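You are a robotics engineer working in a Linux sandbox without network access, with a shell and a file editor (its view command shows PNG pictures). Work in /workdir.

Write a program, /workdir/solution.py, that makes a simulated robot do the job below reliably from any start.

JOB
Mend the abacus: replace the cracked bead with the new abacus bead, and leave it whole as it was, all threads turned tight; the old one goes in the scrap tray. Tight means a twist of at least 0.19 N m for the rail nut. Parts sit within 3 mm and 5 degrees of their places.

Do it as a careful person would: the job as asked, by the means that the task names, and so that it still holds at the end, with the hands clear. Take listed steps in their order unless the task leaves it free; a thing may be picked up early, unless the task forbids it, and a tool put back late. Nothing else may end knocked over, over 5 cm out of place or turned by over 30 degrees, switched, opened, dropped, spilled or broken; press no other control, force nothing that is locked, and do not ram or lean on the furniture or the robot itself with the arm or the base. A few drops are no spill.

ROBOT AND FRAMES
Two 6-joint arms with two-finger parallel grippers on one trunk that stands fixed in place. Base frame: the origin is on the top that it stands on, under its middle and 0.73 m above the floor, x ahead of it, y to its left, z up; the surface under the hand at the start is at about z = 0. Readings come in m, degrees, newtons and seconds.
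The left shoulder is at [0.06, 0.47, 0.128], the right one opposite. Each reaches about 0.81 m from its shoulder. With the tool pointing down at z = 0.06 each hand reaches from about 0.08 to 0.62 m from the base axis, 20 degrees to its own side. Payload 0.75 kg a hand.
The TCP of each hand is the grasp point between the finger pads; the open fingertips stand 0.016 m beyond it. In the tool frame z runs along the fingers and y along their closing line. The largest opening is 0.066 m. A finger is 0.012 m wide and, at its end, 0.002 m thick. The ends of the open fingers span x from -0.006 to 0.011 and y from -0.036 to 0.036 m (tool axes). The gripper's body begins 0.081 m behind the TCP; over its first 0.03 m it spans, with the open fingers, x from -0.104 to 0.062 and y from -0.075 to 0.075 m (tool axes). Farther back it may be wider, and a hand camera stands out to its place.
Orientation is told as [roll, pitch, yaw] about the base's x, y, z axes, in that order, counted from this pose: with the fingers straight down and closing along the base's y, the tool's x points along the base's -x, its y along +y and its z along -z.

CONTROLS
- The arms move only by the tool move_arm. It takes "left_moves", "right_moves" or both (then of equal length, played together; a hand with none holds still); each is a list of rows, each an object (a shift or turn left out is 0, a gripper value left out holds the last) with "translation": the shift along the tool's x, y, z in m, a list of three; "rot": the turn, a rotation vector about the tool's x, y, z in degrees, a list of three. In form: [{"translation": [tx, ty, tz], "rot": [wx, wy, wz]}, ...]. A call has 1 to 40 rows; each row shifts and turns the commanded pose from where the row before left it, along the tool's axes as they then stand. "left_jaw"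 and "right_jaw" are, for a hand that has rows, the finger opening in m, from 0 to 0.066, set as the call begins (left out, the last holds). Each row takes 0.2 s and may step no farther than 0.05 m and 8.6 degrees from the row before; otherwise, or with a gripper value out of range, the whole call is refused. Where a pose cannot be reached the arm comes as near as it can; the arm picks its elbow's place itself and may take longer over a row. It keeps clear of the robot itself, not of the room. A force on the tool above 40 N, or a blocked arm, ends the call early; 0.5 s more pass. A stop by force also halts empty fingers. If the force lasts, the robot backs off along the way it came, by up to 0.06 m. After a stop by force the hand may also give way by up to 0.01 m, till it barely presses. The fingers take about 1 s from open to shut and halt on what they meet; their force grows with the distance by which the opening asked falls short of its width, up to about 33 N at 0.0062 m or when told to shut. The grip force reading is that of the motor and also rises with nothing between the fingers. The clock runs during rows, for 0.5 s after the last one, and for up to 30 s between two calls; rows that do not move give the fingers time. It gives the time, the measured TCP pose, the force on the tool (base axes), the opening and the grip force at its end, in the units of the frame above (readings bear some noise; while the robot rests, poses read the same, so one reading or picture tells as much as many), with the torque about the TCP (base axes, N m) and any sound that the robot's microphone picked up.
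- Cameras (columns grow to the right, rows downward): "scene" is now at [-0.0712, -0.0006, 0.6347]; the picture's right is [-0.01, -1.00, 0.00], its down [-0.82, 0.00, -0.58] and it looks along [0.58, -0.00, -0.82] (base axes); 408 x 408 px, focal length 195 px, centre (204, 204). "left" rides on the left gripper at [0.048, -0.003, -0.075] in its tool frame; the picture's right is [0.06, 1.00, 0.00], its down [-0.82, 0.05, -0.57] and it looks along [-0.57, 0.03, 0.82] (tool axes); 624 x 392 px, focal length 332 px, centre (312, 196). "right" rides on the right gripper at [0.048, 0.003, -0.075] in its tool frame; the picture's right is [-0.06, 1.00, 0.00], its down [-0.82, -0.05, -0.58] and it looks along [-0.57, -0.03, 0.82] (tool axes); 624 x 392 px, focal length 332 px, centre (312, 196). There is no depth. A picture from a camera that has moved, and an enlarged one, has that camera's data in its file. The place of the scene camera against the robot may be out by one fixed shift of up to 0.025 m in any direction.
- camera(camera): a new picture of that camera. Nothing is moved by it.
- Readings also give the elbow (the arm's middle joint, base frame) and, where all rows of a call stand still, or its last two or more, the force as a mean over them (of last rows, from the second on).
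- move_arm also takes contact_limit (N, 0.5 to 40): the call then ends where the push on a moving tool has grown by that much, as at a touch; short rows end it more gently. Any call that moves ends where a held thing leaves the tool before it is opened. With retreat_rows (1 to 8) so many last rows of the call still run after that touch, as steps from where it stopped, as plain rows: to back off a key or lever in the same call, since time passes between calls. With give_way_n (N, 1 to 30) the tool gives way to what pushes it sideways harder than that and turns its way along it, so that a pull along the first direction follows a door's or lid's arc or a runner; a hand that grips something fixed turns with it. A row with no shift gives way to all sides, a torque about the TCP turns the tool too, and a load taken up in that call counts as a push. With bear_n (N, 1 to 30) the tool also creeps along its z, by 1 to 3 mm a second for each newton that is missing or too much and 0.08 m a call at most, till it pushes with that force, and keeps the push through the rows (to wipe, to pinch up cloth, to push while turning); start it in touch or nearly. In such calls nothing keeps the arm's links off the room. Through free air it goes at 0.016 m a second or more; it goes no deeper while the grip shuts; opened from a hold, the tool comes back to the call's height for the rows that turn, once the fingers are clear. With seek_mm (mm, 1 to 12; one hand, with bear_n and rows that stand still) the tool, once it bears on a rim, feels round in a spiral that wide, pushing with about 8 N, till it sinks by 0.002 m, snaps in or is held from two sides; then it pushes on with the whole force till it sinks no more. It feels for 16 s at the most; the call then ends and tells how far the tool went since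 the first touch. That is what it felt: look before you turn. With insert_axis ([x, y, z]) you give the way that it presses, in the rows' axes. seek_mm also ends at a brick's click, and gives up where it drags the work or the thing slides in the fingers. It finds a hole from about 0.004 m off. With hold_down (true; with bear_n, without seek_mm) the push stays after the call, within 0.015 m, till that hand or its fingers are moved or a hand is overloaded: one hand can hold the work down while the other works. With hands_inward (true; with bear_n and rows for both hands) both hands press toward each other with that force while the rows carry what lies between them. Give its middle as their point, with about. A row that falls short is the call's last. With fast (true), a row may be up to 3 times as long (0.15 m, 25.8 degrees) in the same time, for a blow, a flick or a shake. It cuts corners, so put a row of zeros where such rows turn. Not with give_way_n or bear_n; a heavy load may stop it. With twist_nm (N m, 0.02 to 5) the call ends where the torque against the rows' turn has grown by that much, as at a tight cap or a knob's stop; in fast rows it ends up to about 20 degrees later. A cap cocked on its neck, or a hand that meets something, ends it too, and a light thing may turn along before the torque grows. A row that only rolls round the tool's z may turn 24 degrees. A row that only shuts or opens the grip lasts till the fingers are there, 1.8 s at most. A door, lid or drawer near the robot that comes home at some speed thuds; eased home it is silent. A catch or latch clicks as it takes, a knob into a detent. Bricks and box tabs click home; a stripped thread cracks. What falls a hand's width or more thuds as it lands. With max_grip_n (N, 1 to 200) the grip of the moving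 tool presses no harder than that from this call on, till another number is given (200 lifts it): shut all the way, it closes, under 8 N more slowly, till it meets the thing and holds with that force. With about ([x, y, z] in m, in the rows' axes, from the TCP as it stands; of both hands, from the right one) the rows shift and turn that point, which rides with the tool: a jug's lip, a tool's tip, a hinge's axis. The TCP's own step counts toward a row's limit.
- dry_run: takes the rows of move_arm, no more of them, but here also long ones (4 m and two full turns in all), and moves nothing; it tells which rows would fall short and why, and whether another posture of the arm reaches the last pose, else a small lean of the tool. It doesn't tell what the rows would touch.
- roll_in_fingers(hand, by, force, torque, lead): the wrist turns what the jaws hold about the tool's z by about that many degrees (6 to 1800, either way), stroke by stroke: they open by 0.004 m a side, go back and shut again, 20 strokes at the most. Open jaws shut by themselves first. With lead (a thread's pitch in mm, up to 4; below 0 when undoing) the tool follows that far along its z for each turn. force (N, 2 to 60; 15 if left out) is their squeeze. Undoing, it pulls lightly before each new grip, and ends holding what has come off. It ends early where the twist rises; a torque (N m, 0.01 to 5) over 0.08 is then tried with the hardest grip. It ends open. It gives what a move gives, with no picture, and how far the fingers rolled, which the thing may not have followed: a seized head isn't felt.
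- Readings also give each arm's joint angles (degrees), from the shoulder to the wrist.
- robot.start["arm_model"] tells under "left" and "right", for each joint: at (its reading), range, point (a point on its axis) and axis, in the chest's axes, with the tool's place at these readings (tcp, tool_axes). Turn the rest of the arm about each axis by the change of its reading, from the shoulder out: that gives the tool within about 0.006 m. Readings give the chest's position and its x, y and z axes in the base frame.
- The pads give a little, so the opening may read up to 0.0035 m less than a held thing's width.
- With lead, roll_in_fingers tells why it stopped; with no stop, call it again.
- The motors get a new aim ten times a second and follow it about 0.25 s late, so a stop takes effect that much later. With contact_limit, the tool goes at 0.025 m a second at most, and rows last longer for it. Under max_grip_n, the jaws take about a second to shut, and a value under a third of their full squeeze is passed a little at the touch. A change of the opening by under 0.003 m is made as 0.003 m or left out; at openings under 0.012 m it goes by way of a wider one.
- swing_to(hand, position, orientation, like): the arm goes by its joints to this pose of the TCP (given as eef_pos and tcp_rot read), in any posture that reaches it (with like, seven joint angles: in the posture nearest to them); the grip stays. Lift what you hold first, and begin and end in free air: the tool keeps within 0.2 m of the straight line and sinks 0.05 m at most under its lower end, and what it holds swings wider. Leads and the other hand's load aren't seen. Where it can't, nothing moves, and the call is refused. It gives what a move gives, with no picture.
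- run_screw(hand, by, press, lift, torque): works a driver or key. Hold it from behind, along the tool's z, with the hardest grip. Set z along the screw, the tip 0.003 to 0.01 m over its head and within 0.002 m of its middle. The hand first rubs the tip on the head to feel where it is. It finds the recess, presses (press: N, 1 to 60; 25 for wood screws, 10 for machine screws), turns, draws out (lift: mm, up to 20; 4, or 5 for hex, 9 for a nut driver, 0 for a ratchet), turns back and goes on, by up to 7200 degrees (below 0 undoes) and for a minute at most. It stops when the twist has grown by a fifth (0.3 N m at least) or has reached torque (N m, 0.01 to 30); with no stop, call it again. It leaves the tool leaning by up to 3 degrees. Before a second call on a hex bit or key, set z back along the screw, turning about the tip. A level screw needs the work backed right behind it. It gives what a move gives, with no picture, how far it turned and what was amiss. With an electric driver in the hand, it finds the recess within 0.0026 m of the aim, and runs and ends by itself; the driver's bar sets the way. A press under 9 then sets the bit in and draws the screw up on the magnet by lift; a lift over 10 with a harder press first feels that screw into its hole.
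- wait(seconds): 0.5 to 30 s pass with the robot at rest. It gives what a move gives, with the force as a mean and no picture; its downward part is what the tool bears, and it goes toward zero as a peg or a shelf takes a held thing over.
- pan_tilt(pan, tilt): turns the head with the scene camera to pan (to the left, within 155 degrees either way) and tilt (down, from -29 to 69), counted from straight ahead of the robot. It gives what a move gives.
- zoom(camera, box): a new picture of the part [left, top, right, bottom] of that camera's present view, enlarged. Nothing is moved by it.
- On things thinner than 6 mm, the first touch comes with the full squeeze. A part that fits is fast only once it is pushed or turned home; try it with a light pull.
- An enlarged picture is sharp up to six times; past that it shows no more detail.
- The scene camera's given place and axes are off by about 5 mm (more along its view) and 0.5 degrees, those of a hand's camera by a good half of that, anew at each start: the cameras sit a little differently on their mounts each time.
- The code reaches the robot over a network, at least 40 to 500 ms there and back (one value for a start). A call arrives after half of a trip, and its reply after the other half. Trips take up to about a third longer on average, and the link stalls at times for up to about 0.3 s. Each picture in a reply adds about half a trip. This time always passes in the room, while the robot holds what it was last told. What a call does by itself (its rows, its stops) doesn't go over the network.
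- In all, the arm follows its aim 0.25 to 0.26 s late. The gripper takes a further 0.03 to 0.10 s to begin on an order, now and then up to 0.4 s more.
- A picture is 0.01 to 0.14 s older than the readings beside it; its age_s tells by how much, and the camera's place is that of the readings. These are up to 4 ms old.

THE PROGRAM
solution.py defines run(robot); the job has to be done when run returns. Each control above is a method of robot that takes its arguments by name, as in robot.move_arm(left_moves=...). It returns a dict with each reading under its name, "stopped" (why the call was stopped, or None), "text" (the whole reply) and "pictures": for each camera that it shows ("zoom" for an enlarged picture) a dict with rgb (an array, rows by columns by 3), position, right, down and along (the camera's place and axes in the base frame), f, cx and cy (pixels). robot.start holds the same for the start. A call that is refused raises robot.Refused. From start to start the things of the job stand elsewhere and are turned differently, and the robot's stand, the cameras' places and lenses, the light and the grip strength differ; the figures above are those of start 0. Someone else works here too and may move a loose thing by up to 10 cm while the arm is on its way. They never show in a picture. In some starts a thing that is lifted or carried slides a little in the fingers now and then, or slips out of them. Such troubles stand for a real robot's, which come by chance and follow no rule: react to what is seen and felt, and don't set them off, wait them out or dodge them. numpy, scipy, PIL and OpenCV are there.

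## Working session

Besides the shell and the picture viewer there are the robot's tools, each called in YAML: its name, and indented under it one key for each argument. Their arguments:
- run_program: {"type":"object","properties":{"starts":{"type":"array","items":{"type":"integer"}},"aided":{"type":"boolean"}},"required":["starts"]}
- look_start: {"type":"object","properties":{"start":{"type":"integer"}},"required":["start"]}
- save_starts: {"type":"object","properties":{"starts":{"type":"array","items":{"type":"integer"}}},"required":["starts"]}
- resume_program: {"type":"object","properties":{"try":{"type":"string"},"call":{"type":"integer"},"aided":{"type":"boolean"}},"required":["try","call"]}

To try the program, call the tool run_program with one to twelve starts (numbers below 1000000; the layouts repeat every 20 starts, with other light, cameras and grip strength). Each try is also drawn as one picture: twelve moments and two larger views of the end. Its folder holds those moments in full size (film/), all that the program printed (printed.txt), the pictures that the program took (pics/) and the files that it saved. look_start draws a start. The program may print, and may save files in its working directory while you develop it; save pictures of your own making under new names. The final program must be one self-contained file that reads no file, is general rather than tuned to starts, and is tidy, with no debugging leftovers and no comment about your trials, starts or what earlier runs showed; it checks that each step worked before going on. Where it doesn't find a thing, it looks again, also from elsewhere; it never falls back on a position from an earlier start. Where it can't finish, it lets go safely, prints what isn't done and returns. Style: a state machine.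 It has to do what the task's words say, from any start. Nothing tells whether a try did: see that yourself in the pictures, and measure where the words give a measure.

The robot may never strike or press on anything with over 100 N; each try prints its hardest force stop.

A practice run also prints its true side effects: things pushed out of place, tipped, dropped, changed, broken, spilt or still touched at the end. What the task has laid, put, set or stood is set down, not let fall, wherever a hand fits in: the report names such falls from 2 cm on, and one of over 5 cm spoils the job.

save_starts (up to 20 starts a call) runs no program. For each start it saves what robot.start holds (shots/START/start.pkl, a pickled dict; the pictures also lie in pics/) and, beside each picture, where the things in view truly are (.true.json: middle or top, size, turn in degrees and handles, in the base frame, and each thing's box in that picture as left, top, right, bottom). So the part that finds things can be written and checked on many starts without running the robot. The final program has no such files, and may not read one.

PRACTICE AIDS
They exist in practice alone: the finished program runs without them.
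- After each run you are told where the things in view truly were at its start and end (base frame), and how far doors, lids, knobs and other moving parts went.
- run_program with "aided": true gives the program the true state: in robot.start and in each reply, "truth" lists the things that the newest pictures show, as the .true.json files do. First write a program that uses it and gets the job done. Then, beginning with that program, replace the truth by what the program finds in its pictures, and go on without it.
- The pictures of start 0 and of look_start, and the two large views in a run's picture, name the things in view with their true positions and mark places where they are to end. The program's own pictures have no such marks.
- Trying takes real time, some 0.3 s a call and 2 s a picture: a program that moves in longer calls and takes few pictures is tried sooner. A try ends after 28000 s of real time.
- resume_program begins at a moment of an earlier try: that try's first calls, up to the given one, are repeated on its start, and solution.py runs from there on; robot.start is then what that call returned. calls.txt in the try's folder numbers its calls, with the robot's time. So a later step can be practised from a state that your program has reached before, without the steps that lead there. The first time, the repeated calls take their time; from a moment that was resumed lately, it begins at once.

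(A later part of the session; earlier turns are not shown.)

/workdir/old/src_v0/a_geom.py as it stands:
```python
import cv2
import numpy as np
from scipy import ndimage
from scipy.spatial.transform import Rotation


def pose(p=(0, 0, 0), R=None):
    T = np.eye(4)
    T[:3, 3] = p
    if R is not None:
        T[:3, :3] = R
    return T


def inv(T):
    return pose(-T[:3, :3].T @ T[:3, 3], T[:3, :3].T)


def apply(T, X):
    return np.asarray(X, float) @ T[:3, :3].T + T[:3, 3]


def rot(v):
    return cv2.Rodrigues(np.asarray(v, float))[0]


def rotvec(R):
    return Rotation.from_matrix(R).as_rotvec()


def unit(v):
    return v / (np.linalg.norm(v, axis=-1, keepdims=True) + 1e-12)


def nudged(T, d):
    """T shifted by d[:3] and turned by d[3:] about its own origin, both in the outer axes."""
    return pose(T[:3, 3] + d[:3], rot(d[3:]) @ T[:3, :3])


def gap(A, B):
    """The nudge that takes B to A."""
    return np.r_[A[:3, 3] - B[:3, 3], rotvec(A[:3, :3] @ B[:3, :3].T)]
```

```bash
cd /workdir; ls; ls src runs | head -120; wc -l src/*; cat build.sh
```

```text
__pycache__
build.sh
mont.py
old
pics
runs
shots
solution.py
src
start0
tmp
runs:
002_start0
003_start0
004_start0
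004_start3
004_start4
005_start0
005_start12
005_start3
005_start4
005_start6
005_start9
006_start0
006_start13
006_start3
007_start0
008_start0
008_start14
008_start4
009_start10
009_start12
009_start13
009_start14
009_start18
009_start3
009_start4
009_start5
009_start6
009_start7
009_start8
009_start9
010_start3
011_start0
011_start14
011_start4
011_start6
012_start0
012_start12
012_start14
012_start3
012_start4
012_start5

src:
a_geom.py
b_vision.py
c_arm.py
d_room.py
e_eyes.py
f_plan.py
g_job.py
x_insert.py
z_debug.py
   66 src/a_geom.py
  359 src/b_vision.py
  326 src/c_arm.py
  118 src/d_room.py
  223 src/e_eyes.py
  103 src/f_plan.py
  516 src/g_job.py
  124 src/x_insert.py
   76 src/z_debug.py
 1911 total
#!/bin/sh
# ./build.sh            -> final program;  ./build.sh src/z_debug.py [more] -> with logging
cd /workdir; cat src/[a-g]_*.py "$@" > solution.py; python3 -m py_compile solution.py
```

```bash
cd /workdir; cat src/a_geom.py src/c_arm.py
```

```text
import cv2
import numpy as np
from scipy import ndimage
from scipy.spatial.transform import Rotation

# ---------------------------------------------------------------- poses
UP = np.array([0, 0, 1.])


def pose(p=(0, 0, 0), R=None):
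    T = np.eye(4)
    T[:3, 3] = p
    if R is not None:
        T[:3, :3] = R
    return T


def inv(T):
    return pose(-T[:3, :3].T @ T[:3, 3], T[:3, :3].T)


def apply(T, X):
    return np.asarray(X, float) @ T[:3, :3].T + T[:3, 3]


def rot(v):
    return cv2.Rodrigues(np.asarray(v, float))[0]


def rotvec(R):
    return Rotation.from_matrix(R).as_rotvec()


def unit(v):
    return v / (np.linalg.norm(v, axis=-1, keepdims=True) + 1e-12)


def nudged(T, d):
    """T shifted by d[:3] and turned by d[3:] about its own origin, both in the outer axes."""
    return pose(T[:3, 3] + d[:3], rot(d[3:]) @ T[:3, :3])


def gap(A, B):
    """The nudge that takes B to A."""
    return np.r_[A[:3, 3] - B[:3, 3], rotvec(A[:3, :3] @ B[:3, :3].T)]


def level(xy, yaw=0, z=0):
    return pose((xy[0], xy[1], z), rot(UP * yaw))


def raised(T, height):
    return pose(UP * height) @ T


def heading(T):
    return np.arctan2(-T[..., 0, 1], T[..., 1, 1])


def wrap(angle):
    return (angle + np.pi) % (2 * np.pi) - np.pi


def angle_between(A, B):
    """The angle between the z axes of two poses."""
    return np.arccos(np.clip(A[:3, 2] @ B[:3, 2], -1, 1))


# ---------------------------------------------------------------- arms
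HANDS = ('left', 'right')
JOINTS = [0, 1, 3, 4, 5, 6]
DOWN = np.diag([-1., 1, -1])
FRICTION = np.radians([.25, .58, .52, .19, .17, .35])      # how far a joint trails its aim, either way
SLIP = np.radians([.13, .2, .18, .07, .08, .12])           # how unevenly a joint makes a small step
STRETCH = .592                                             # the farthest that the wrist is sent from the shoulder
SWING = np.radians(75)                                     # the farthest that an arm is swung toward the trunk
TWIST = np.radians(155)                                    # the farthest that the wrist is rolled either way
WIDE = .066
PAD_X = .002                                               # how far the middle of the pads lies off the wrist's axis


class Stopped(Exception):
    """A move ended early, or the hand no longer holds its load."""


def grasp_pose(p, yaw, pitch=0):
    """Fingers down at p; the camera looks toward `yaw`, and `pitch` swings the fingertips that way."""
    return pose(p, rot(UP * yaw) @ rot((0, -pitch, 0)) @ DOWN)


class Chain:
    """The joints of one arm."""

    def __init__(self, model, chest):
        self.axes = unit(np.array(model['axis'])[JOINTS])
        self.points = np.array(model['point'])[JOINTS] + chest
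        self.zero = np.radians(model['at'])[JOINTS]
        U, _, V = np.linalg.svd(np.array(model['tool_axes']).T)
        self.tool = pose(model['tcp'] + chest, U @ V)
        self.shoulder = self.points[1]
        self.wrist = apply(inv(self.tool), self.points[4])
        self.upper, self.fore = np.linalg.norm(self.points[[1, 4]] - self.points[2], axis=1)

    def forward(self, q):
        """The tool's pose, its rates by joint, and the joints' places."""
        T, axes, points = np.eye(4), [], []
        for axis, point, angle in zip(self.axes, self.points, q - self.zero):
            axes.append(T[:3, :3] @ axis)
            points.append(apply(T, point))
            R = rot(axis * angle)
            T = T @ pose(point - R @ point, R)
        T = T @ self.tool
        return T, np.c_[np.cross(axes, T[:3, 3] - points), axes].T, np.array(points)

    def levers(self, q):
        """How far out from the shoulder and from the elbow the wrist's weight hangs."""
        points = self.forward(q)[2]
        out = np.hypot(*(points[[4, 2]] - self.shoulder)[:, :2].T)
        return np.array([0, out[0], out[0] - out[1], 0, 0, 0])

    def solve(self, T, q, forward=None):
        for _ in range(40):
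            now, J = (forward or self.forward)(q)[:2]
            miss = gap(T, now)
            if np.abs(miss).max() < 2e-6:
                break
            change = np.linalg.solve(J.T @ J + 1e-6 * np.eye(6), J.T @ miss)
            q = q + change / max(1, np.abs(change).max() / .3)
        return q

    def azimuth(self, p):
        return np.arctan2(p[..., 1] - self.shoulder[1], p[..., 0] - self.shoulder[0])

    def wrist_at(self, T):
        return T[..., :3, :3] @ self.wrist + T[..., :3, 3]

    def elbow_at(self, T):
        out = self.wrist_at(T) - self.shoulder
        length = np.linalg.norm(out, axis=-1, keepdims=True)
        along = (length ** 2 + self.upper ** 2 - self.fore ** 2) / (2 * length)
        over = unit(np.cross(np.cross(out, UP), out))
        return self.shoulder + out * along / length + over * np.sqrt(np.maximum(self.upper ** 2 - along ** 2, 0))

    def roll_at(self, T):
        return wrap(heading(T) - self.azimuth(self.wrist_at(T)))


class Belief:
    """A Kalman filter for where the abacus stands and for how each hand truly lies against its readings.

    Per arm it holds six joint offsets, the give of shoulder and elbow under weight, and a rest that fades as the arm moves."""
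    REST = np.array([.0012] * 3 + [.004] * 3)

    def __init__(self):
        arm = np.r_[np.radians([2, 1.5, 1.5, 3.5, 2, 3.5]), .03, .03, self.REST]
        self.x = np.zeros(31)
        self.P = np.diag(np.r_[.015, .015, .03, arm, arm] ** 2)

    @property
    def abacus(self):
        return level(self.x[:2], self.x[2])

    def jolt(self):
        """The frame has been touched, so it may have shifted in its stand."""
        self.P[:3, :3] += np.diag([.0006, .0006, .004]) ** 2

    @staticmethod
    def share_of(arm):
        return 3 + 14 * HANDS.index(arm.hand) + np.arange(14)

    def true(self, arm, q):
        """The true pose of the tool at the read joints q, its rates by joint and its rates by state."""
        x, levers = self.x[self.share_of(arm)], arm.chain.levers(q)
        T, J, _ = arm.chain.forward(q + x[:6] + levers * np.r_[0, x[6:8], 0, 0, 0])
        H = np.zeros((6, len(self.x)))
        H[:, self.share_of(arm)] = np.c_[J, (J * levers)[:, 1:3], np.eye(6)]
        return nudged(T, x[8:]), J, H

    def against_abacus(self, arm):
        """The rates by state of the tool's pose against the abacus, in the axes of the abacus."""
        T, _, H = self.true(arm, arm.q)
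        H[:2, :2] = -np.eye(2)
        H[:, 2] = -np.r_[np.cross(UP, T[:3, 3] - self.abacus[:3, 3]), UP]
        return np.kron(np.eye(2), self.abacus[:3, :3].T) @ H

    def doubt(self, H):
        return np.sqrt(np.diag(H @ self.P @ H.T))

    def fade(self, arm, travel):
        keep, rest = np.exp(-travel / 1.2), self.share_of(arm)[8:]
        self.x[rest] *= keep
        self.P[rest] *= keep
        self.P[:, rest] *= keep
        self.P[rest, rest] += (1 - keep ** 2) * self.REST ** 2

    def learn(self, H, miss, noise):
        gain = self.P @ H.T @ np.linalg.inv(H @ self.P @ H.T + noise)
        self.x += gain @ miss
        self.P -= gain @ H @ self.P
        self.P = (self.P + self.P.T) / 2


class Arm:
    """Moves one hand to true poses, making up for the sag and the friction of its joints."""

    def __init__(self, robot, hand, belief):
        self.robot, self.hand, self.belief = robot, hand, belief
        self.side = 1 if hand == 'left' else -1
        self.chain = Chain(robot.start['arm_model'][hand], np.array(robot.start['chest position']))
        self.q, self.bias = self.chain.zero, np.zeros(6)
        self.load, self.hold = None, np.eye(4)      # the part in the fingers, and its pose in the tool's axes
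        self.read(robot.start)
        self.lose_aim()
        self.mount = self.told_mount = inv(self.chain.forward(self.q)[0]) @ Picture(robot.start['pictures'][hand]).told
        belief.learn(self.true(self.q)[2][:3], np.zeros(3), np.eye(3) * .006 ** 2)

    # readings
    def locate(self, T, near):
        q = self.chain.solve(T, near)
        self.belief.fade(self, np.linalg.norm((q - self.q) * (1, 1, 1, 1, 1, .3)))
        self.q = q

    def read(self, reply):
        R = Rotation.from_euler('xyz', reply[self.hand + '_tcp_rot'], degrees=True).as_matrix() @ DOWN
        self.locate(pose(reply[self.hand + '_eef_pos'], R), np.radians(reply[self.hand + '_joint angles'])[JOINTS])
        self.width = reply[self.hand + '_width']
        return reply

    def picture(self):
        pic = Picture(self.robot.camera(camera=self.hand)['pictures'][self.hand])
        self.locate(pic.told @ inv(self.told_mount), self.q)
        pic.hide_fingers(self.mount, self.width)
        return pic

    def true(self, q):
        return self.belief.true(self, q)

    @property
    def T(self):
        return self.true(self.q)[0]

    @property
    def eye(self):
        return self.T @ self.mount

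    @property
    def tip(self):
        """The point of the tool whose place counts: the underside of the load, or the spot between the pads."""
        return self.hold[:3, 3] if self.load else UP * .009

    def grips(self, part):
        return -.007 < self.width - part.width < .003

    def miss(self, T):
        """How far the tip and the tool's turn are from what T asks, and the rates of that by joint."""
        now, J, _ = self.true(self.q)
        J = np.r_[J[:3] + np.cross(J[3:].T, now[:3, :3] @ self.tip).T, J[3:]]
        return np.r_[apply(T, self.tip) - apply(now, self.tip), gap(T, now)[3:]], J

    # reach
    def overreach(self, T):
        """The level shift that would bring the wrist within the arm's length and within its swing."""
        wrist = self.chain.wrist_at(T)
        out = wrist - self.chain.shoulder
        flat = out * (1, 1, 0)
        length, radius = (np.linalg.norm(v, axis=-1, keepdims=True) for v in (out, flat))
        swing = -self.side * self.chain.azimuth(wrist)[..., None] - self.belief.x[self.belief.share_of(self)[0]]
        return self.side * np.cross(UP, flat) * np.maximum(swing - SWING, 0) - flat / radius * np.maximum(length - STRETCH, 0)

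    def within_reach(self, T):
        """T, leant about the tip as far as the arm's reach asks."""
        for _ in range(30):
            shift, tip = self.overreach(T), apply(T, self.tip)
            if np.linalg.norm(shift) < 5e-5 or T[2, 2] > -.6:
                break
            lever = self.chain.wrist_at(T) - tip
            R = rot(np.cross(lever, shift) / max(lever @ lever, 2 * np.linalg.norm(shift)))
            T = pose(tip - R @ tip, R) @ T
        return T

    # the aim of the joints, which they trail by their sag and their slack
    def sag(self, q):
        return self.bias + np.radians([0, .6, -.5, 0, 0, 0]) + np.radians([0, -3.6, 0, 0, 0, 0]) * self.chain.levers(q)

    def rebias(self, way):
        """After a move in free air; `way` is the direction in which each joint last moved, or 0."""
        lag = self.aim - self.q - self.sag(self.q)
        self.slack = np.where(way == 0, np.clip(lag, -FRICTION, FRICTION), way * FRICTION)
        self.bias = np.clip(self.bias + lag - self.slack, -.02, .02)

    def lose_aim(self):
        self.aim, self.slack = self.q, np.clip(-self.sag(self.q), -FRICTION, FRICTION)

    def set_aim(self):
        """Tell the robot the aim outright; only in free air."""
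        self.bias = np.zeros(6)
        aim = self.q + self.sag(self.q)
        T = self.chain.forward(aim)[0]
        angles = Rotation.from_matrix(T[:3, :3] @ DOWN).as_euler('xyz', degrees=True)
        try:
            self.read(self.robot.swing_to(hand=self.hand, position=T[:3, 3].tolist(), orientation=angles.tolist(),
                                          like=np.insert(np.degrees(aim), 2, 0).tolist()))
        except self.robot.Refused:
            return
        self.aim = aim
        self.rebias(np.zeros(6))

    def rows(self, aims):
        poses, rows = [self.chain.forward(q)[0] for q in [self.aim] + aims], []
        for a, b in zip(poses, poses[1:]):
            d = gap(inv(a) @ b, np.eye(4))
            n = int(max(np.linalg.norm(d[:3]) / .045, np.linalg.norm(d[3:]) / .145)) + 1
            rows += [{'translation': (rot(-d[3:] * k / n) @ d[:3] / n).tolist(), 'rot': np.degrees(d[3:] / n).tolist()} for k in range(n)]
        return rows

    def play(self, rows, aim, jaw=None, **options):
        if jaw is not None:
            options[self.hand + '_jaw'] = float(jaw)
        self.aim = aim
        for k in range(0, len(rows), 40):
            reason = self.read(self.robot.move_arm(**{self.hand + '_moves': rows[k:k + 40]}, **options))['stopped']
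            if reason:
                self.lose_aim()
                raise Stopped(reason)
        if self.load and self.width < self.load.width / 3:
            raise Stopped('the fingers are empty')

    # moves
    def grip(self, jaw, force=200):
        self.play([{}], self.aim, jaw, max_grip_n=force)

    def roll(self, angle, jaw=None, pause=0):
        """Set the jaws, pause for some rows, then turn the wrist alone; a positive angle is clockwise as seen from above."""
        n = int(abs(angle) / np.radians(23.9)) + 1
        T, J, _ = self.chain.forward(self.aim)
        change = np.eye(6)[5] * angle * np.sign(J[3:, 5] @ T[:3, 2])
        self.slack[5] = np.sign(change[5]) * FRICTION[5]
        self.play([{}] * pause + [{'rot': [0, 0, float(np.degrees(angle) / n)]}] * n, self.aim + change, jaw)

    def follow(self, poses, jaw=None, free=True):
        """Pass through true poses that lie close together; `free` tells that nothing holds the hand back."""
        start, q, slack, aims = self.q, self.q, self.slack, []
        for T in poses:
            before, q = q, self.chain.solve(self.within_reach(T), q, self.true)
            slack = np.clip(slack + 6 * (q - before), -FRICTION, FRICTION)
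            aims.append(q + self.sag(q) + slack)
        self.slack = slack
        self.play(self.rows(aims), aims[-1], jaw)
        if free:
            self.rebias(np.sign(slack) * (np.abs(slack) == FRICTION) * (np.abs(self.q - start) > .001))

    def line(self, T, pace=.01, jaw=None, free=True):
        """Go straight to T, at most `pace` in a row."""
        now = self.T
        d = gap(T, now)
        n = int(max(np.linalg.norm(d[:3]) / pace, np.linalg.norm(d[3:]) / .1)) + 1
        self.follow([nudged(now, d * (k + 1) / n) for k in range(n)], jaw, free)

    def route(self, end, height):
        """Poses that lead up from here, across at the given height, and down to `end`."""
        ends = []
        for T in (self.T, end):
            yaw = self.chain.azimuth(self.chain.wrist_at(T)) + self.chain.roll_at(T)
            ends.append(np.r_[T[:3, 3], yaw, rotvec(rot(-UP * yaw) @ T[:3, :3] @ DOWN)])
        tops = [np.r_[e[:2], max(e[2], height), e[3:]] for e in ends]
        way = []
        for a, b in zip([ends[0]] + tops, tops + [ends[1]]):
            n = int(max(np.linalg.norm((b - a)[:3]) / .03, np.linalg.norm((b - a)[3:]) / .13) + .99)
            way += [a + (b - a) * (k + 1) / n for k in range(n)] + [b] * min(n, 2)
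        return [self.within_reach(pose(w[:3], rot(UP * w[3]) @ rot(w[4:]) @ DOWN)) for w in way[:-1] or ends[1:]]

    def settle(self, T, across=.001, height=.0015, tilt=.02, turn=.02, tries=6):
        """In free air, step those joints that bring the tool within the given bounds of T most surely."""
        T, bounds = self.within_reach(T), np.array([across, across, height, tilt, tilt, turn])
        for k in range(tries + 1):
            miss, J = self.miss(T)
            miss, J = miss / bounds, J / bounds[:, None]
            if max(np.hypot(*miss[:2]), abs(miss[2]), np.hypot(*miss[3:5]), abs(miss[5])) <= 1:
                return True
            if k == tries:
                return False
            options = []
            for pick in range(1, 64):
                use = (pick >> np.arange(6)) & 1
                change = np.linalg.solve((J * use).T @ (J * use) + 300 * np.eye(6), (J * use).T @ miss)
                risk = use * SLIP * np.where(change * self.slack > 0, .6, 1)
                options.append((((miss - J @ change) ** 2).sum() + ((J * risk) ** 2).sum(), change * use))
            change = min(options, key=lambda option: option[0])[1]
            way, before = np.sign(change), self.q
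            aim = self.aim + change + way * np.maximum(.8 * (FRICTION - way * self.slack), .1 * FRICTION)
            self.play(self.rows([aim]), aim)
            self.rebias(way * ((self.q - before) * way > np.minimum(.3 * np.abs(change), .001)))
```

```bash
cd /workdir; cat src/g_job.py
```

```text
# ---------------------------------------------------------------- the job
TIGHT = .3          # N m; the job asks for 0.19 at least
LIGHT_GRIP = 9      # N; fingers that press no harder slip on a nut that has come home
NUT_JAW = .037
MOST_TRIES = 24


class Job:
    """A state machine. Each state is a method that returns the next one; `choose` picks the next step from where the parts are."""

    def __init__(self, robot):
        self.robot, self.belief = robot, Belief()
        self.room = Room(self.belief)
        self.eyes = Eyes(robot, self.belief, self.room)
        self.arms = [Arm(robot, hand, self.belief) for hand in HANDS]
        self.plan = Planner(self.arms, self.eyes, self.room)
        self.arm = self.worker = self.part = self.cracked = self.trouble = None
        self.calibrated, self.removal, self.assembly, self.stops = [], [], [], 0

    def run(self):
        state = self.survey
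        while state:
            try:
                state = state()
            except (Stopped, self.robot.Refused) as stop:
                self.stops += 1
                if self.stops < 30:
                    state = self.recover
                else:
                    state = self.fail(f'the arms keep stopping ({stop})') if self.stops < 33 else self.report

    def fail(self, trouble):
        self.trouble = self.trouble or trouble
        return self.finish

    # ------------------------------------------------------------ moves and looks that several states share
    def travel(self, T, jaw=None):
        arm = self.arm
        arm.follow(self.plan.route(arm, T), jaw)
        if np.linalg.norm(arm.miss(arm.within_reach(T))[0][:3]) > .012:
            arm.set_aim()
            arm.line(T)

    @staticmethod
    def rest_pose(arm):
        return grasp_pose((.25, .42 * arm.side, .32), -.3 * arm.side)

    def use(self, arm):
        """Put this arm to work and the other out of its way."""
        if arm is not self.arm:
            if self.arm:
                self.travel(self.rest_pose(self.arm), WIDE)
            self.arm = arm
        if arm not in self.calibrated:
            self.calibrate()
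        return arm

    def abacus_views(self, distance, pitches):
        return self.plan.viewpoints(self.arm, apply(self.belief.abacus, UP * .09), distance, pitches)

    def broadside_views(self):
        """Poses that show the beads from the side: the squarest from either side, then others."""
        views = self.abacus_views(.26, (.35, .15)) or self.abacus_views(.34, (.35, .15, .6))
        skew = lambda T: heading(T) - heading(self.belief.abacus)
        return sorted(views, key=lambda T: round(abs(np.cos(skew(T))) / .45))[::2]

    def calibrate(self):
        """Learn how the hand truly lies, from two unlike views of the abacus."""
        arm, used = self.arm, []
        for distance in (.34, .27, .27, .4, .34):
            views = [T for T in self.abacus_views(distance, (-.1, .15, .4)) if all(np.cos(heading(T) - yaw) < .8 for yaw, _ in used)]
            if views and sum(seen for _, seen in used) < 2:
                self.travel(views[0], WIDE)
                used.append((heading(views[0]), self.eyes.sight(arm, arm.picture())))
        if not any(seen for _, seen in used):
            raise Stopped(f'the {arm.hand} camera does not show the abacus')
        self.calibrated.append(arm)

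    def sight(self, without=None):
        return self.eyes.sight(self.arm, self.arm.picture(), without)

    def resight(self):
        """Step back for a clear view of the frame, when a close one has failed."""
        self.belief.jolt()
        for T in self.broadside_views()[:3]:
            self.travel(T)
            if self.sight():
                break
        return self.choose

    def close_on(self, part, hold):
        """Shut the fingers; True if they hold the part."""
        arm = self.arm
        arm.grip(0)
        if not arm.grips(part):
            arm.grip(part.width + .014)
            return False
        arm.load, arm.hold, part.where = part, hold, 'hand'
        return True

    def let_go(self, where):
        arm, part = self.arm, self.arm.load
        T = arm.T @ arm.hold
        arm.load, part.where, part.T = None, where, level(T[:2, 3], heading(T))
        arm.grip(part.width + .014)

    def squarely_held(self):
        hold, wanted = self.arm.hold, self.arm.load.hold()
        along = .02 if self.arm.load.kind == 'rail' else .005
        return angle_between(hold, wanted) < .09 and (np.abs(hold - wanted)[:3, 3] < (along, .003, .005)).all()

    def is_home(self, part):
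        """Look from the side whether the part is at its place, and note it if so."""
        arm, eyes = self.use(part.arm), self.eyes
        self.belief.jolt()
        part.rise = .004 * (part.kind == 'nut')
        views = self.plan.viewpoints(arm, eyes.home(part)[:3, 3], .19, (.3, .1))
        for T in sorted(views, key=lambda T: round(abs(np.cos(heading(T) - heading(self.belief.abacus))) / .45))[:3]:
            self.travel(T, WIDE)
            pic = arm.picture()
            if eyes.sight(arm, pic, part):
                if part.kind == 'nut':
                    found = eyes.find_on_stud(arm, pic, part) is not None
                else:
                    found = eyes.fit_part(arm, pic, part, inv(arm.T) @ eyes.home(part), [.001, .001, .001, .01, .01, .005]) is not None
                if found:
                    part.where = 'stud' if part.kind == 'nut' else 'abacus'
                return found
        return False

    def nut_tool(self, xy, yaw):
        """The tool pose that has the nut on the wrist's axis, and the fingertips well over the rail."""
        nut = self.part
        return level(xy, heading(self.belief.abacus) + yaw, nut.home[2] + max(nut.rise, .003)) @ inv(nut.hold()) @ pose((PAD_X, 0, 0))

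    def face_nut(self, look):
        """With the open fingers round the nut, measure its rise; returns where its axis stands, or None."""
        arm, nut, eyes = self.arm, self.part, self.eyes
        tool = self.nut_tool(eyes.home(nut)[:2, 3], look)
        if np.linalg.norm(arm.miss(tool)[0] * (1, 1, 1, .03, .03, .03)) > .012:
            self.travel(raised(tool, .025), NUT_JAW)
            pic = arm.picture()
            eyes.sight(arm, pic, nut)
            seen = eyes.find_on_stud(arm, pic, nut)
            if seen is None:
                return None
            tool = self.nut_tool(seen[:2, 3], look)
            arm.settle(raised(tool, .025), .002, .004)
            arm.line(tool, .008)
        self.belief.jolt()
        pic = arm.picture()
        eyes.sight(arm, pic, nut)
        seen = eyes.find_on_stud(arm, pic, nut)
        return None if seen is None else seen[:2, 3]

    def turn_nut(self, xy, look, start, end, force, push=0):
        """One stroke of the wrist; the hand begins and ends open at the yaw `look`."""
        arm = self.arm
        if start != look:
            arm.roll(look - start, NUT_JAW, 3)
        arm.settle(self.nut_tool(xy, start), .001, .0012, .03, .2, tries=4)
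        arm.grip(0, force)
        if push:
            arm.line(raised(arm.T, -push), free=False)
        arm.roll(start - end)
        if end != look:
            arm.roll(end - look, NUT_JAW, 4)
        else:
            arm.grip(NUT_JAW)

    # ------------------------------------------------------------ states: getting to know the scene
    def survey(self):
        for arm in self.arms:
            arm.set_aim()
            arm.follow(arm.route(self.rest_pose(arm), .32), WIDE)
            arm.mount = fit_mount(arm.told_mount, [(Picture(self.robot.start['pictures'][arm.hand]), WIDE), (Picture(self.robot.camera(camera=arm.hand)['pictures'][arm.hand]), WIDE)])[0]
        for pan, tilt in ((0, 62), (25, 55), (-25, 55), (0, 45)):
            self.robot.pan_tilt(pan=pan, tilt=tilt)
            T = self.eyes.find_abacus()
            if T is not None:
                self.worker = min(self.arms, key=lambda arm: np.linalg.norm(T[:3, 3] - arm.chain.shoulder))
                facing = np.cos(heading(T) - self.worker.chain.azimuth(T[:3, 3])) < 0
                self.belief.x[:3] = *T[:2, 3], heading(T) + np.pi * facing
                self.eyes.scan_scene()
                return self.inspect
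        return self.fail('the abacus was not found')

    def inspect(self):
        """Find the cracked bead, which has lost its lacquer, and list what has to come off to reach it."""
        arm, eyes, redness = self.use(self.worker), self.eyes, {}
        for T in self.broadside_views()[:4]:
            self.travel(T, WIDE)
            pic = arm.picture()
            if eyes.sight(arm, pic):
                redness.update(eyes.redness(arm, pic))
            order = sorted(redness, key=redness.get)
            if len(order) > 10 and redness[order[1]] - redness[order[0]] > .15:
                break
        else:
            return self.fail('no cracked bead was found')
        rod, tier = order[0]
        old, above = eyes.beads[rod, tier], [eyes.beads[rod, k] for k in TIERS if k > tier]
        self.cracked, new = Part('cracked', 'cracked bead', old.home), Part('bead', 'new bead', old.home, 'lost')
        eyes.parts = [part for part in eyes.parts if part is not old] + [self.cracked, new]
        self.removal = [*eyes.nuts, eyes.rail, *above[::-1], self.cracked]
        self.assembly = [new, *above, eyes.rail, *eyes.nuts]
        for part in eyes.parts:
            part.arm = self.worker
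        for nut in eyes.nuts:
            T = eyes.home(nut, STUD_TOP) @ inv(nut.hold())
            nut.arm = min(self.arms, key=lambda arm: np.linalg.norm(arm.overreach(T)) + .008 * (arm is not self.worker))
        return self.choose

    def due(self):
        """The part that the job goes on with, or None when all is in place."""
        if self.cracked.where == 'abacus':
            return next(part for part in self.removal if part.where in ('abacus', 'stud'))
        if self.cracked.where != 'tray':
            return self.cracked
        return next((part for part in self.assembly if part.where != 'abacus'), None)

    def choose(self):
        if not self.cracked:
            return self.inspect if self.worker else self.survey
        self.part = part = self.arm.load or next(iter(self.eyes.lying('lost')), None) or self.due()
        if not part:
            return self.check
        part.tries += 1
        if part.tries > MOST_TRIES:
            return self.fail(f'too many attempts with the {part.name}')
        stripping = self.cracked.where == 'abacus'
        if part.where == 'hand':
            if part is self.cracked:
                return self.scrap
            return self.put_on if part is self.due() and self.arm is part.arm and self.squarely_held() else self.set_down
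        if part.where in ('lost', 'table'):
            return self.search if part.where == 'lost' else self.pick_up
        if part.kind == 'nut':
            return self.unscrew if stripping else self.screw_on
        return self.take_off

    def seek(self, xy, found):
        """Look at a spot of the table, then over all of it, then into the corners left unseen, until `found` holds."""
        eyes, seen = self.eyes, np.zeros(XY.shape[:2], bool)
        reach = np.min([np.linalg.norm(XY - arm.chain.shoulder[:2], axis=2) for arm in self.arms], 0) < .62
        for k in range(12):
            if k == 1:
                self.travel(self.rest_pose(self.arm))
                seen |= ndimage.binary_erosion(eyes.scan_scene(), iterations=12)
            else:
                if k:
                    unseen = ndimage.gaussian_filter(1. * (reach & ~seen & (self.room.bare | ~self.room.taken)), 15)
                    if unseen.max() < .08:
                        break
                    xy = XY[np.unravel_index(unseen.argmax(), unseen.shape)]
                    seen |= np.linalg.norm(XY - xy, axis=2) < .03
                view = xy is not None and self.plan.table_view(xy, [self.arm] + [arm for arm in self.arms if arm is not self.arm and not self.arm.load])
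                if view:
                    self.use(view[0])
                    self.travel(view[1], None if self.arm.load else WIDE)
                    seen |= ndimage.binary_erosion(eyes.scan_hand(self.arm), iterations=7)
            if found():
                return True
        return False

    def search(self):
        part = self.part
        last = None if part.T is None else part.T[:2, 3]
        if last is not None and np.linalg.norm(last - self.eyes.home(part)[:2, 3]) < .02 and self.is_home(part):
            return self.choose
        if self.seek(last, lambda: part.where != 'lost'):
            return self.choose
        return self.fail(f'the {part.name} was not found')

    # ------------------------------------------------------------ states: taking apart
    def unscrew(self):
        nut = self.part
        arm, (look, far) = self.use(nut.arm), self.plan.stroke(nut)
        nut.where = 'stud'
        for _ in range(16):
            before, xy = nut.rise, self.face_nut(look)
            if xy is None:
                nut.where, nut.T = 'lost', self.eyes.home(nut)
                break
            if nut.rise > (.0052 if nut.rise > before + .0003 else .0043):
                arm.settle(self.nut_tool(xy, look) @ pose((-PAD_X, 0, 0)), .0008, .0012, .03, .2)
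                if self.close_on(nut, nut.hold()) and self.pulls_free():
                    break
            self.turn_nut(xy, look, min(look, far), max(look, far), 200)
        return self.choose

    def pulls_free(self):
        """Lift the nut a little; if the frame comes along or it sticks, put it back and let go."""
        arm, start = self.arm, self.arm.T
        arm.line(raised(start, .008), .004, free=False)
        seen = self.eyes.load_on_frame(arm)
        if seen is not None and seen[2, 3] > STUD_TOP - .0015:
            arm.line(raised(start, .025), free=False)
            return True
        arm.line(start, .004, free=False)
        self.let_go('stud')
        return False

    def take_off(self):
        part = self.part
        arm, hold = self.use(part.arm), part.hold()
        tool = lambda height=None: self.eyes.home(part, height) @ inv(hold)
        self.travel(tool(part.entry + .012), part.width + .014)
        if not self.sight():
            return self.resight
        arm.settle(tool(part.entry + .012), .0015, .004)
        arm.line(tool())
        self.sight()
        arm.settle(tool(), .0008, .001, .012, .012)
        if self.close_on(part, hold):
            arm.line(tool(part.entry + .012), .006, free=False)
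            self.eyes.gauge(arm, arm.picture())
        else:
            arm.line(tool(part.entry + .012))
            part.where, part.T = 'lost', self.eyes.home(part)
        self.belief.jolt()
        return self.choose

    # ------------------------------------------------------------ states: the table and the tray
    def set_down(self):
        arm, part, eyes = self.arm, self.part, self.eyes
        spot = self.plan.spot(arm, eyes.tray[:2, 3] if part is self.cracked else eyes.home(part)[:2, 3])
        if spot is None:
            return self.fail(f'there is no free spot for the {part.name}')
        self.travel(raised(spot @ inv(arm.hold), HOVER))
        pic = arm.picture()
        eyes.gauge(arm, pic)
        view = eyes.top_view(arm, pic, 0)
        around = view.seen & patch(spot, part.spine[-1] + .035)
        if (view.green[around] < .5).sum() > max(.15 * around.sum(), 25):
            self.room.bare &= ~(around & (view.green < .5))
            return self.choose
        arm.line(raised(spot @ inv(arm.hold), -.002), .007, free=False)
        self.let_go('table')
        arm.line(raised(arm.T, HOVER))
        if not eyes.find_on_table(arm, part):
            part.where = 'lost'
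        return self.choose

    def pick_up(self):
        part, eyes = self.part, self.eyes
        grasp = self.plan.grasp(part)
        if grasp is None:
            return self.fail(f'the {part.name} lies out of reach')
        arm, hold, planned = self.use(grasp[0]), grasp[1], level(part.T[:2, 3], grasp[2])
        part.T = planned
        self.travel(raised(planned @ inv(hold), HOVER), part.width + .014)
        for height in (.014, 0):
            if not eyes.find_on_table(arm, part):
                eyes.mistakes.append(part.T[:2, 3])
                part.where = 'lost'
            if part.where == 'lost' or np.linalg.norm((part.T - planned)[:2, 3]) > .02:
                return self.choose
            tool = raised((part.T if part.kind == 'rail' else level(part.T[:2, 3], grasp[2])) @ inv(hold), height)
            arm.line(tool, .007)
            arm.settle(tool, .0012 + height / 10, .0012 + height / 5, tries=4)
        held = self.close_on(part, hold)
        arm.line(raised(tool, HOVER), .008, free=False)
        if held:
            eyes.gauge(arm, arm.picture())
        return self.choose

    def scrap(self):
        arm, part, eyes = self.arm, self.part, self.eyes
        if eyes.tray is None and not self.seek(None, lambda: eyes.tray is not None):
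            return self.fail('the scrap tray was not found')
        tool = self.plan.over_tray(arm, arm.hold)
        if tool is None:
            able = [other for other in self.arms if self.plan.over_tray(other, part.hold()) is not None]
            if not able:
                return self.fail('the scrap tray is out of reach')
            part.arm = able[0]
            return self.set_down
        ahead = rot(UP * heading(tool))[:, 0]
        self.travel(pose(.025 * ahead + .08 * UP) @ tool)
        view = eyes.top_view(arm, arm.picture(), TRAY_H * .7)
        expected, red = patch(eyes.tray, TRAY) & view.seen, (view.scarlet > .5) & view.seen
        if (expected ^ red).sum() > .35 * expected.sum():
            last, eyes.tray = eyes.tray[:2, 3], None
            return self.choose if self.seek(last, lambda: eyes.tray is not None) else self.fail('the scrap tray was not found')
        arm.line(raised(tool, .035))
        arm.settle(raised(tool, .035), .003, .003, tries=2)
        arm.line(tool, .007, free=False)
        self.let_go('tray')
        arm.line(raised(tool, .06), jaw=.04)
        arm.grip(WIDE)
        if not eyes.in_tray(eyes.top_view(arm, arm.picture(), .012)):
            part.where = 'lost'
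        return self.choose

    # ------------------------------------------------------------ states: putting together
    def put_on(self):
        arm, part, eyes = self.arm, self.part, self.eyes
        yaw = self.plan.stroke(part)[0] if part.kind == 'nut' else 0
        tool = lambda height, shift=(0, 0, 0): eyes.home(part, height, yaw) @ pose(shift) @ inv(arm.hold)
        toward_arm = np.sign(apply(inv(self.belief.abacus), arm.chain.shoulder)[1])
        aside = (0, .032 * toward_arm, 0) if part.kind == 'rail' else (.015, 0, 0)
        if np.linalg.norm(arm.miss(tool(part.entry))[0][:2]) > .01:
            self.travel(tool(part.entry + .014, aside))
        else:
            arm.line(tool(part.entry + .014, aside))
        pic = arm.picture()
        if not eyes.gauge(arm, pic) or not self.squarely_held():
            return self.set_down
        if not eyes.sight(arm, pic):
            return self.resight
        arm.line(tool(part.entry + .01))
        arm.line(tool(part.entry + .004), .003)
        eyes.gauge(arm, arm.picture())
        arm.settle(tool(part.entry + .003), .0004, .001, .012, .0025 if part.kind == 'rail' else .1, tries=10)
        arm.line(tool(part.entry - .008), .003, free=False)
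        self.belief.jolt()
        if not self.has_sunk(part.entry - .003):
            arm.line(tool(part.entry + .012), .005, free=False)
            return self.choose
        if part.kind != 'nut':
            arm.line(tool(part.home[2] + (-.002 if part.kind == 'rail' else .002)), .005, free=False)
            if not self.has_sunk(part.home[2] + (.002 if part.kind == 'rail' else .008)):
                arm.line(tool(part.entry + .012), .005, free=False)
                return self.choose
        part.rise = (arm.T @ arm.hold)[2, 3] - part.home[2] if part.kind == 'nut' else 0
        self.let_go('stud' if part.kind == 'nut' else 'abacus')
        if part.kind != 'nut':
            arm.line(raised(arm.T, part.entry + .012 - part.home[2]))
        return self.choose

    def has_sunk(self, height):
        """Whether the load is round its rod or studs, and all of it lower than this."""
        part = self.part
        seen = self.eyes.load_on_frame(self.arm)
        if seen is None:
            seen = inv(self.belief.abacus) @ self.arm.T @ self.arm.hold
        return apply(seen, part.spine)[:, 2].max() < height and np.linalg.norm((seen[:3, 3] - part.home)[:2]) < .004

    def screw_on(self):
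        nut = self.part
        self.use(nut.arm)
        look, far = self.plan.stroke(nut)
        for _ in range(14):
            xy = self.face_nut(look)
            if xy is None:
                nut.where, nut.T = 'lost', self.eyes.home(nut)
                break
            if nut.rise < .0014:
                self.arm.roll((look - far) / 2)
                self.arm.settle(self.nut_tool(xy, (look + far) / 2), .0008, .0012, .03, .3)
                return self.tighten
            self.turn_nut(xy, look, max(look, far), min(look, far), LIGHT_GRIP, push=.002 * (nut.rise > .0045))
        return self.choose

    def tighten(self):
        arm, nut = self.arm, self.part
        arm.grip(NUT_JAW)
        lag = arm.aim - arm.q
        reply = arm.read(self.robot.roll_in_fingers(hand=arm.hand, by=900, force=20, torque=TIGHT, lead=1))
        print(reply['text'].split('time_s')[0], reply['stopped'])
        arm.aim = arm.q + lag
        arm.line(raised(arm.T, .03), jaw=NUT_JAW, free=False)
        arm.set_aim()
        self.belief.jolt()
        nut.where, nut.rise = 'abacus', 0
        return self.choose

    # ------------------------------------------------------------ states: trouble and the end
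    def recover(self):
        """After a stop: see whether the load is still there, and back off upward."""
        for arm in self.arms:
            arm.read(self.robot.wait(seconds=.5))
        arm = self.arm
        if arm:
            if arm.load and not arm.grips(arm.load):
                self.let_go('lost')
            elif not arm.load and self.part:
                arm.grip(max(arm.width, self.part.width + .014))
            on_frame = np.abs(apply(inv(self.belief.abacus), arm.T[:3, 3])[1]) < .02
            if arm.load and arm.load.kind == 'nut' and on_frame and self.cracked.where == 'abacus' and arm.T[2, 3] < STUD_TOP + .019:
                self.let_go('stud')
            arm.line(raised(arm.T, max(.03, on_frame * (.21 - arm.T[2, 3]))), free=False)
            arm.set_aim()
        self.belief.jolt()
        return self.finish if self.trouble else self.choose

    def check(self):
        return self.finish

    def finish(self):
        """Put down anything still held, and take the hand out of the way."""
        arm = self.arm
        if arm and arm.load:
            spot = self.plan.spot(arm, arm.T[:2, 3])
            if spot is not None:
                self.travel(raised(spot @ inv(arm.hold), HOVER))
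                arm.line(raised(spot @ inv(arm.hold), -.002), .007, free=False)
                self.let_go('table')
        if arm:
            self.travel(self.rest_pose(arm))
        return self.report

    def report(self):
        if self.trouble:
            undone = [f'the {part.name} is not in its place' for part in self.assembly if part.where != 'abacus']
            undone += ['the cracked bead is not in the scrap tray'] * (not self.cracked or self.cracked.where != 'tray')
            print(f'Not done, as {self.trouble}: ' + '; '.join(undone) + '.')
        else:
            print('The abacus is mended, its nuts are tight, and the cracked bead is in the scrap tray.')


def run(robot):
    Job(robot).run()
```

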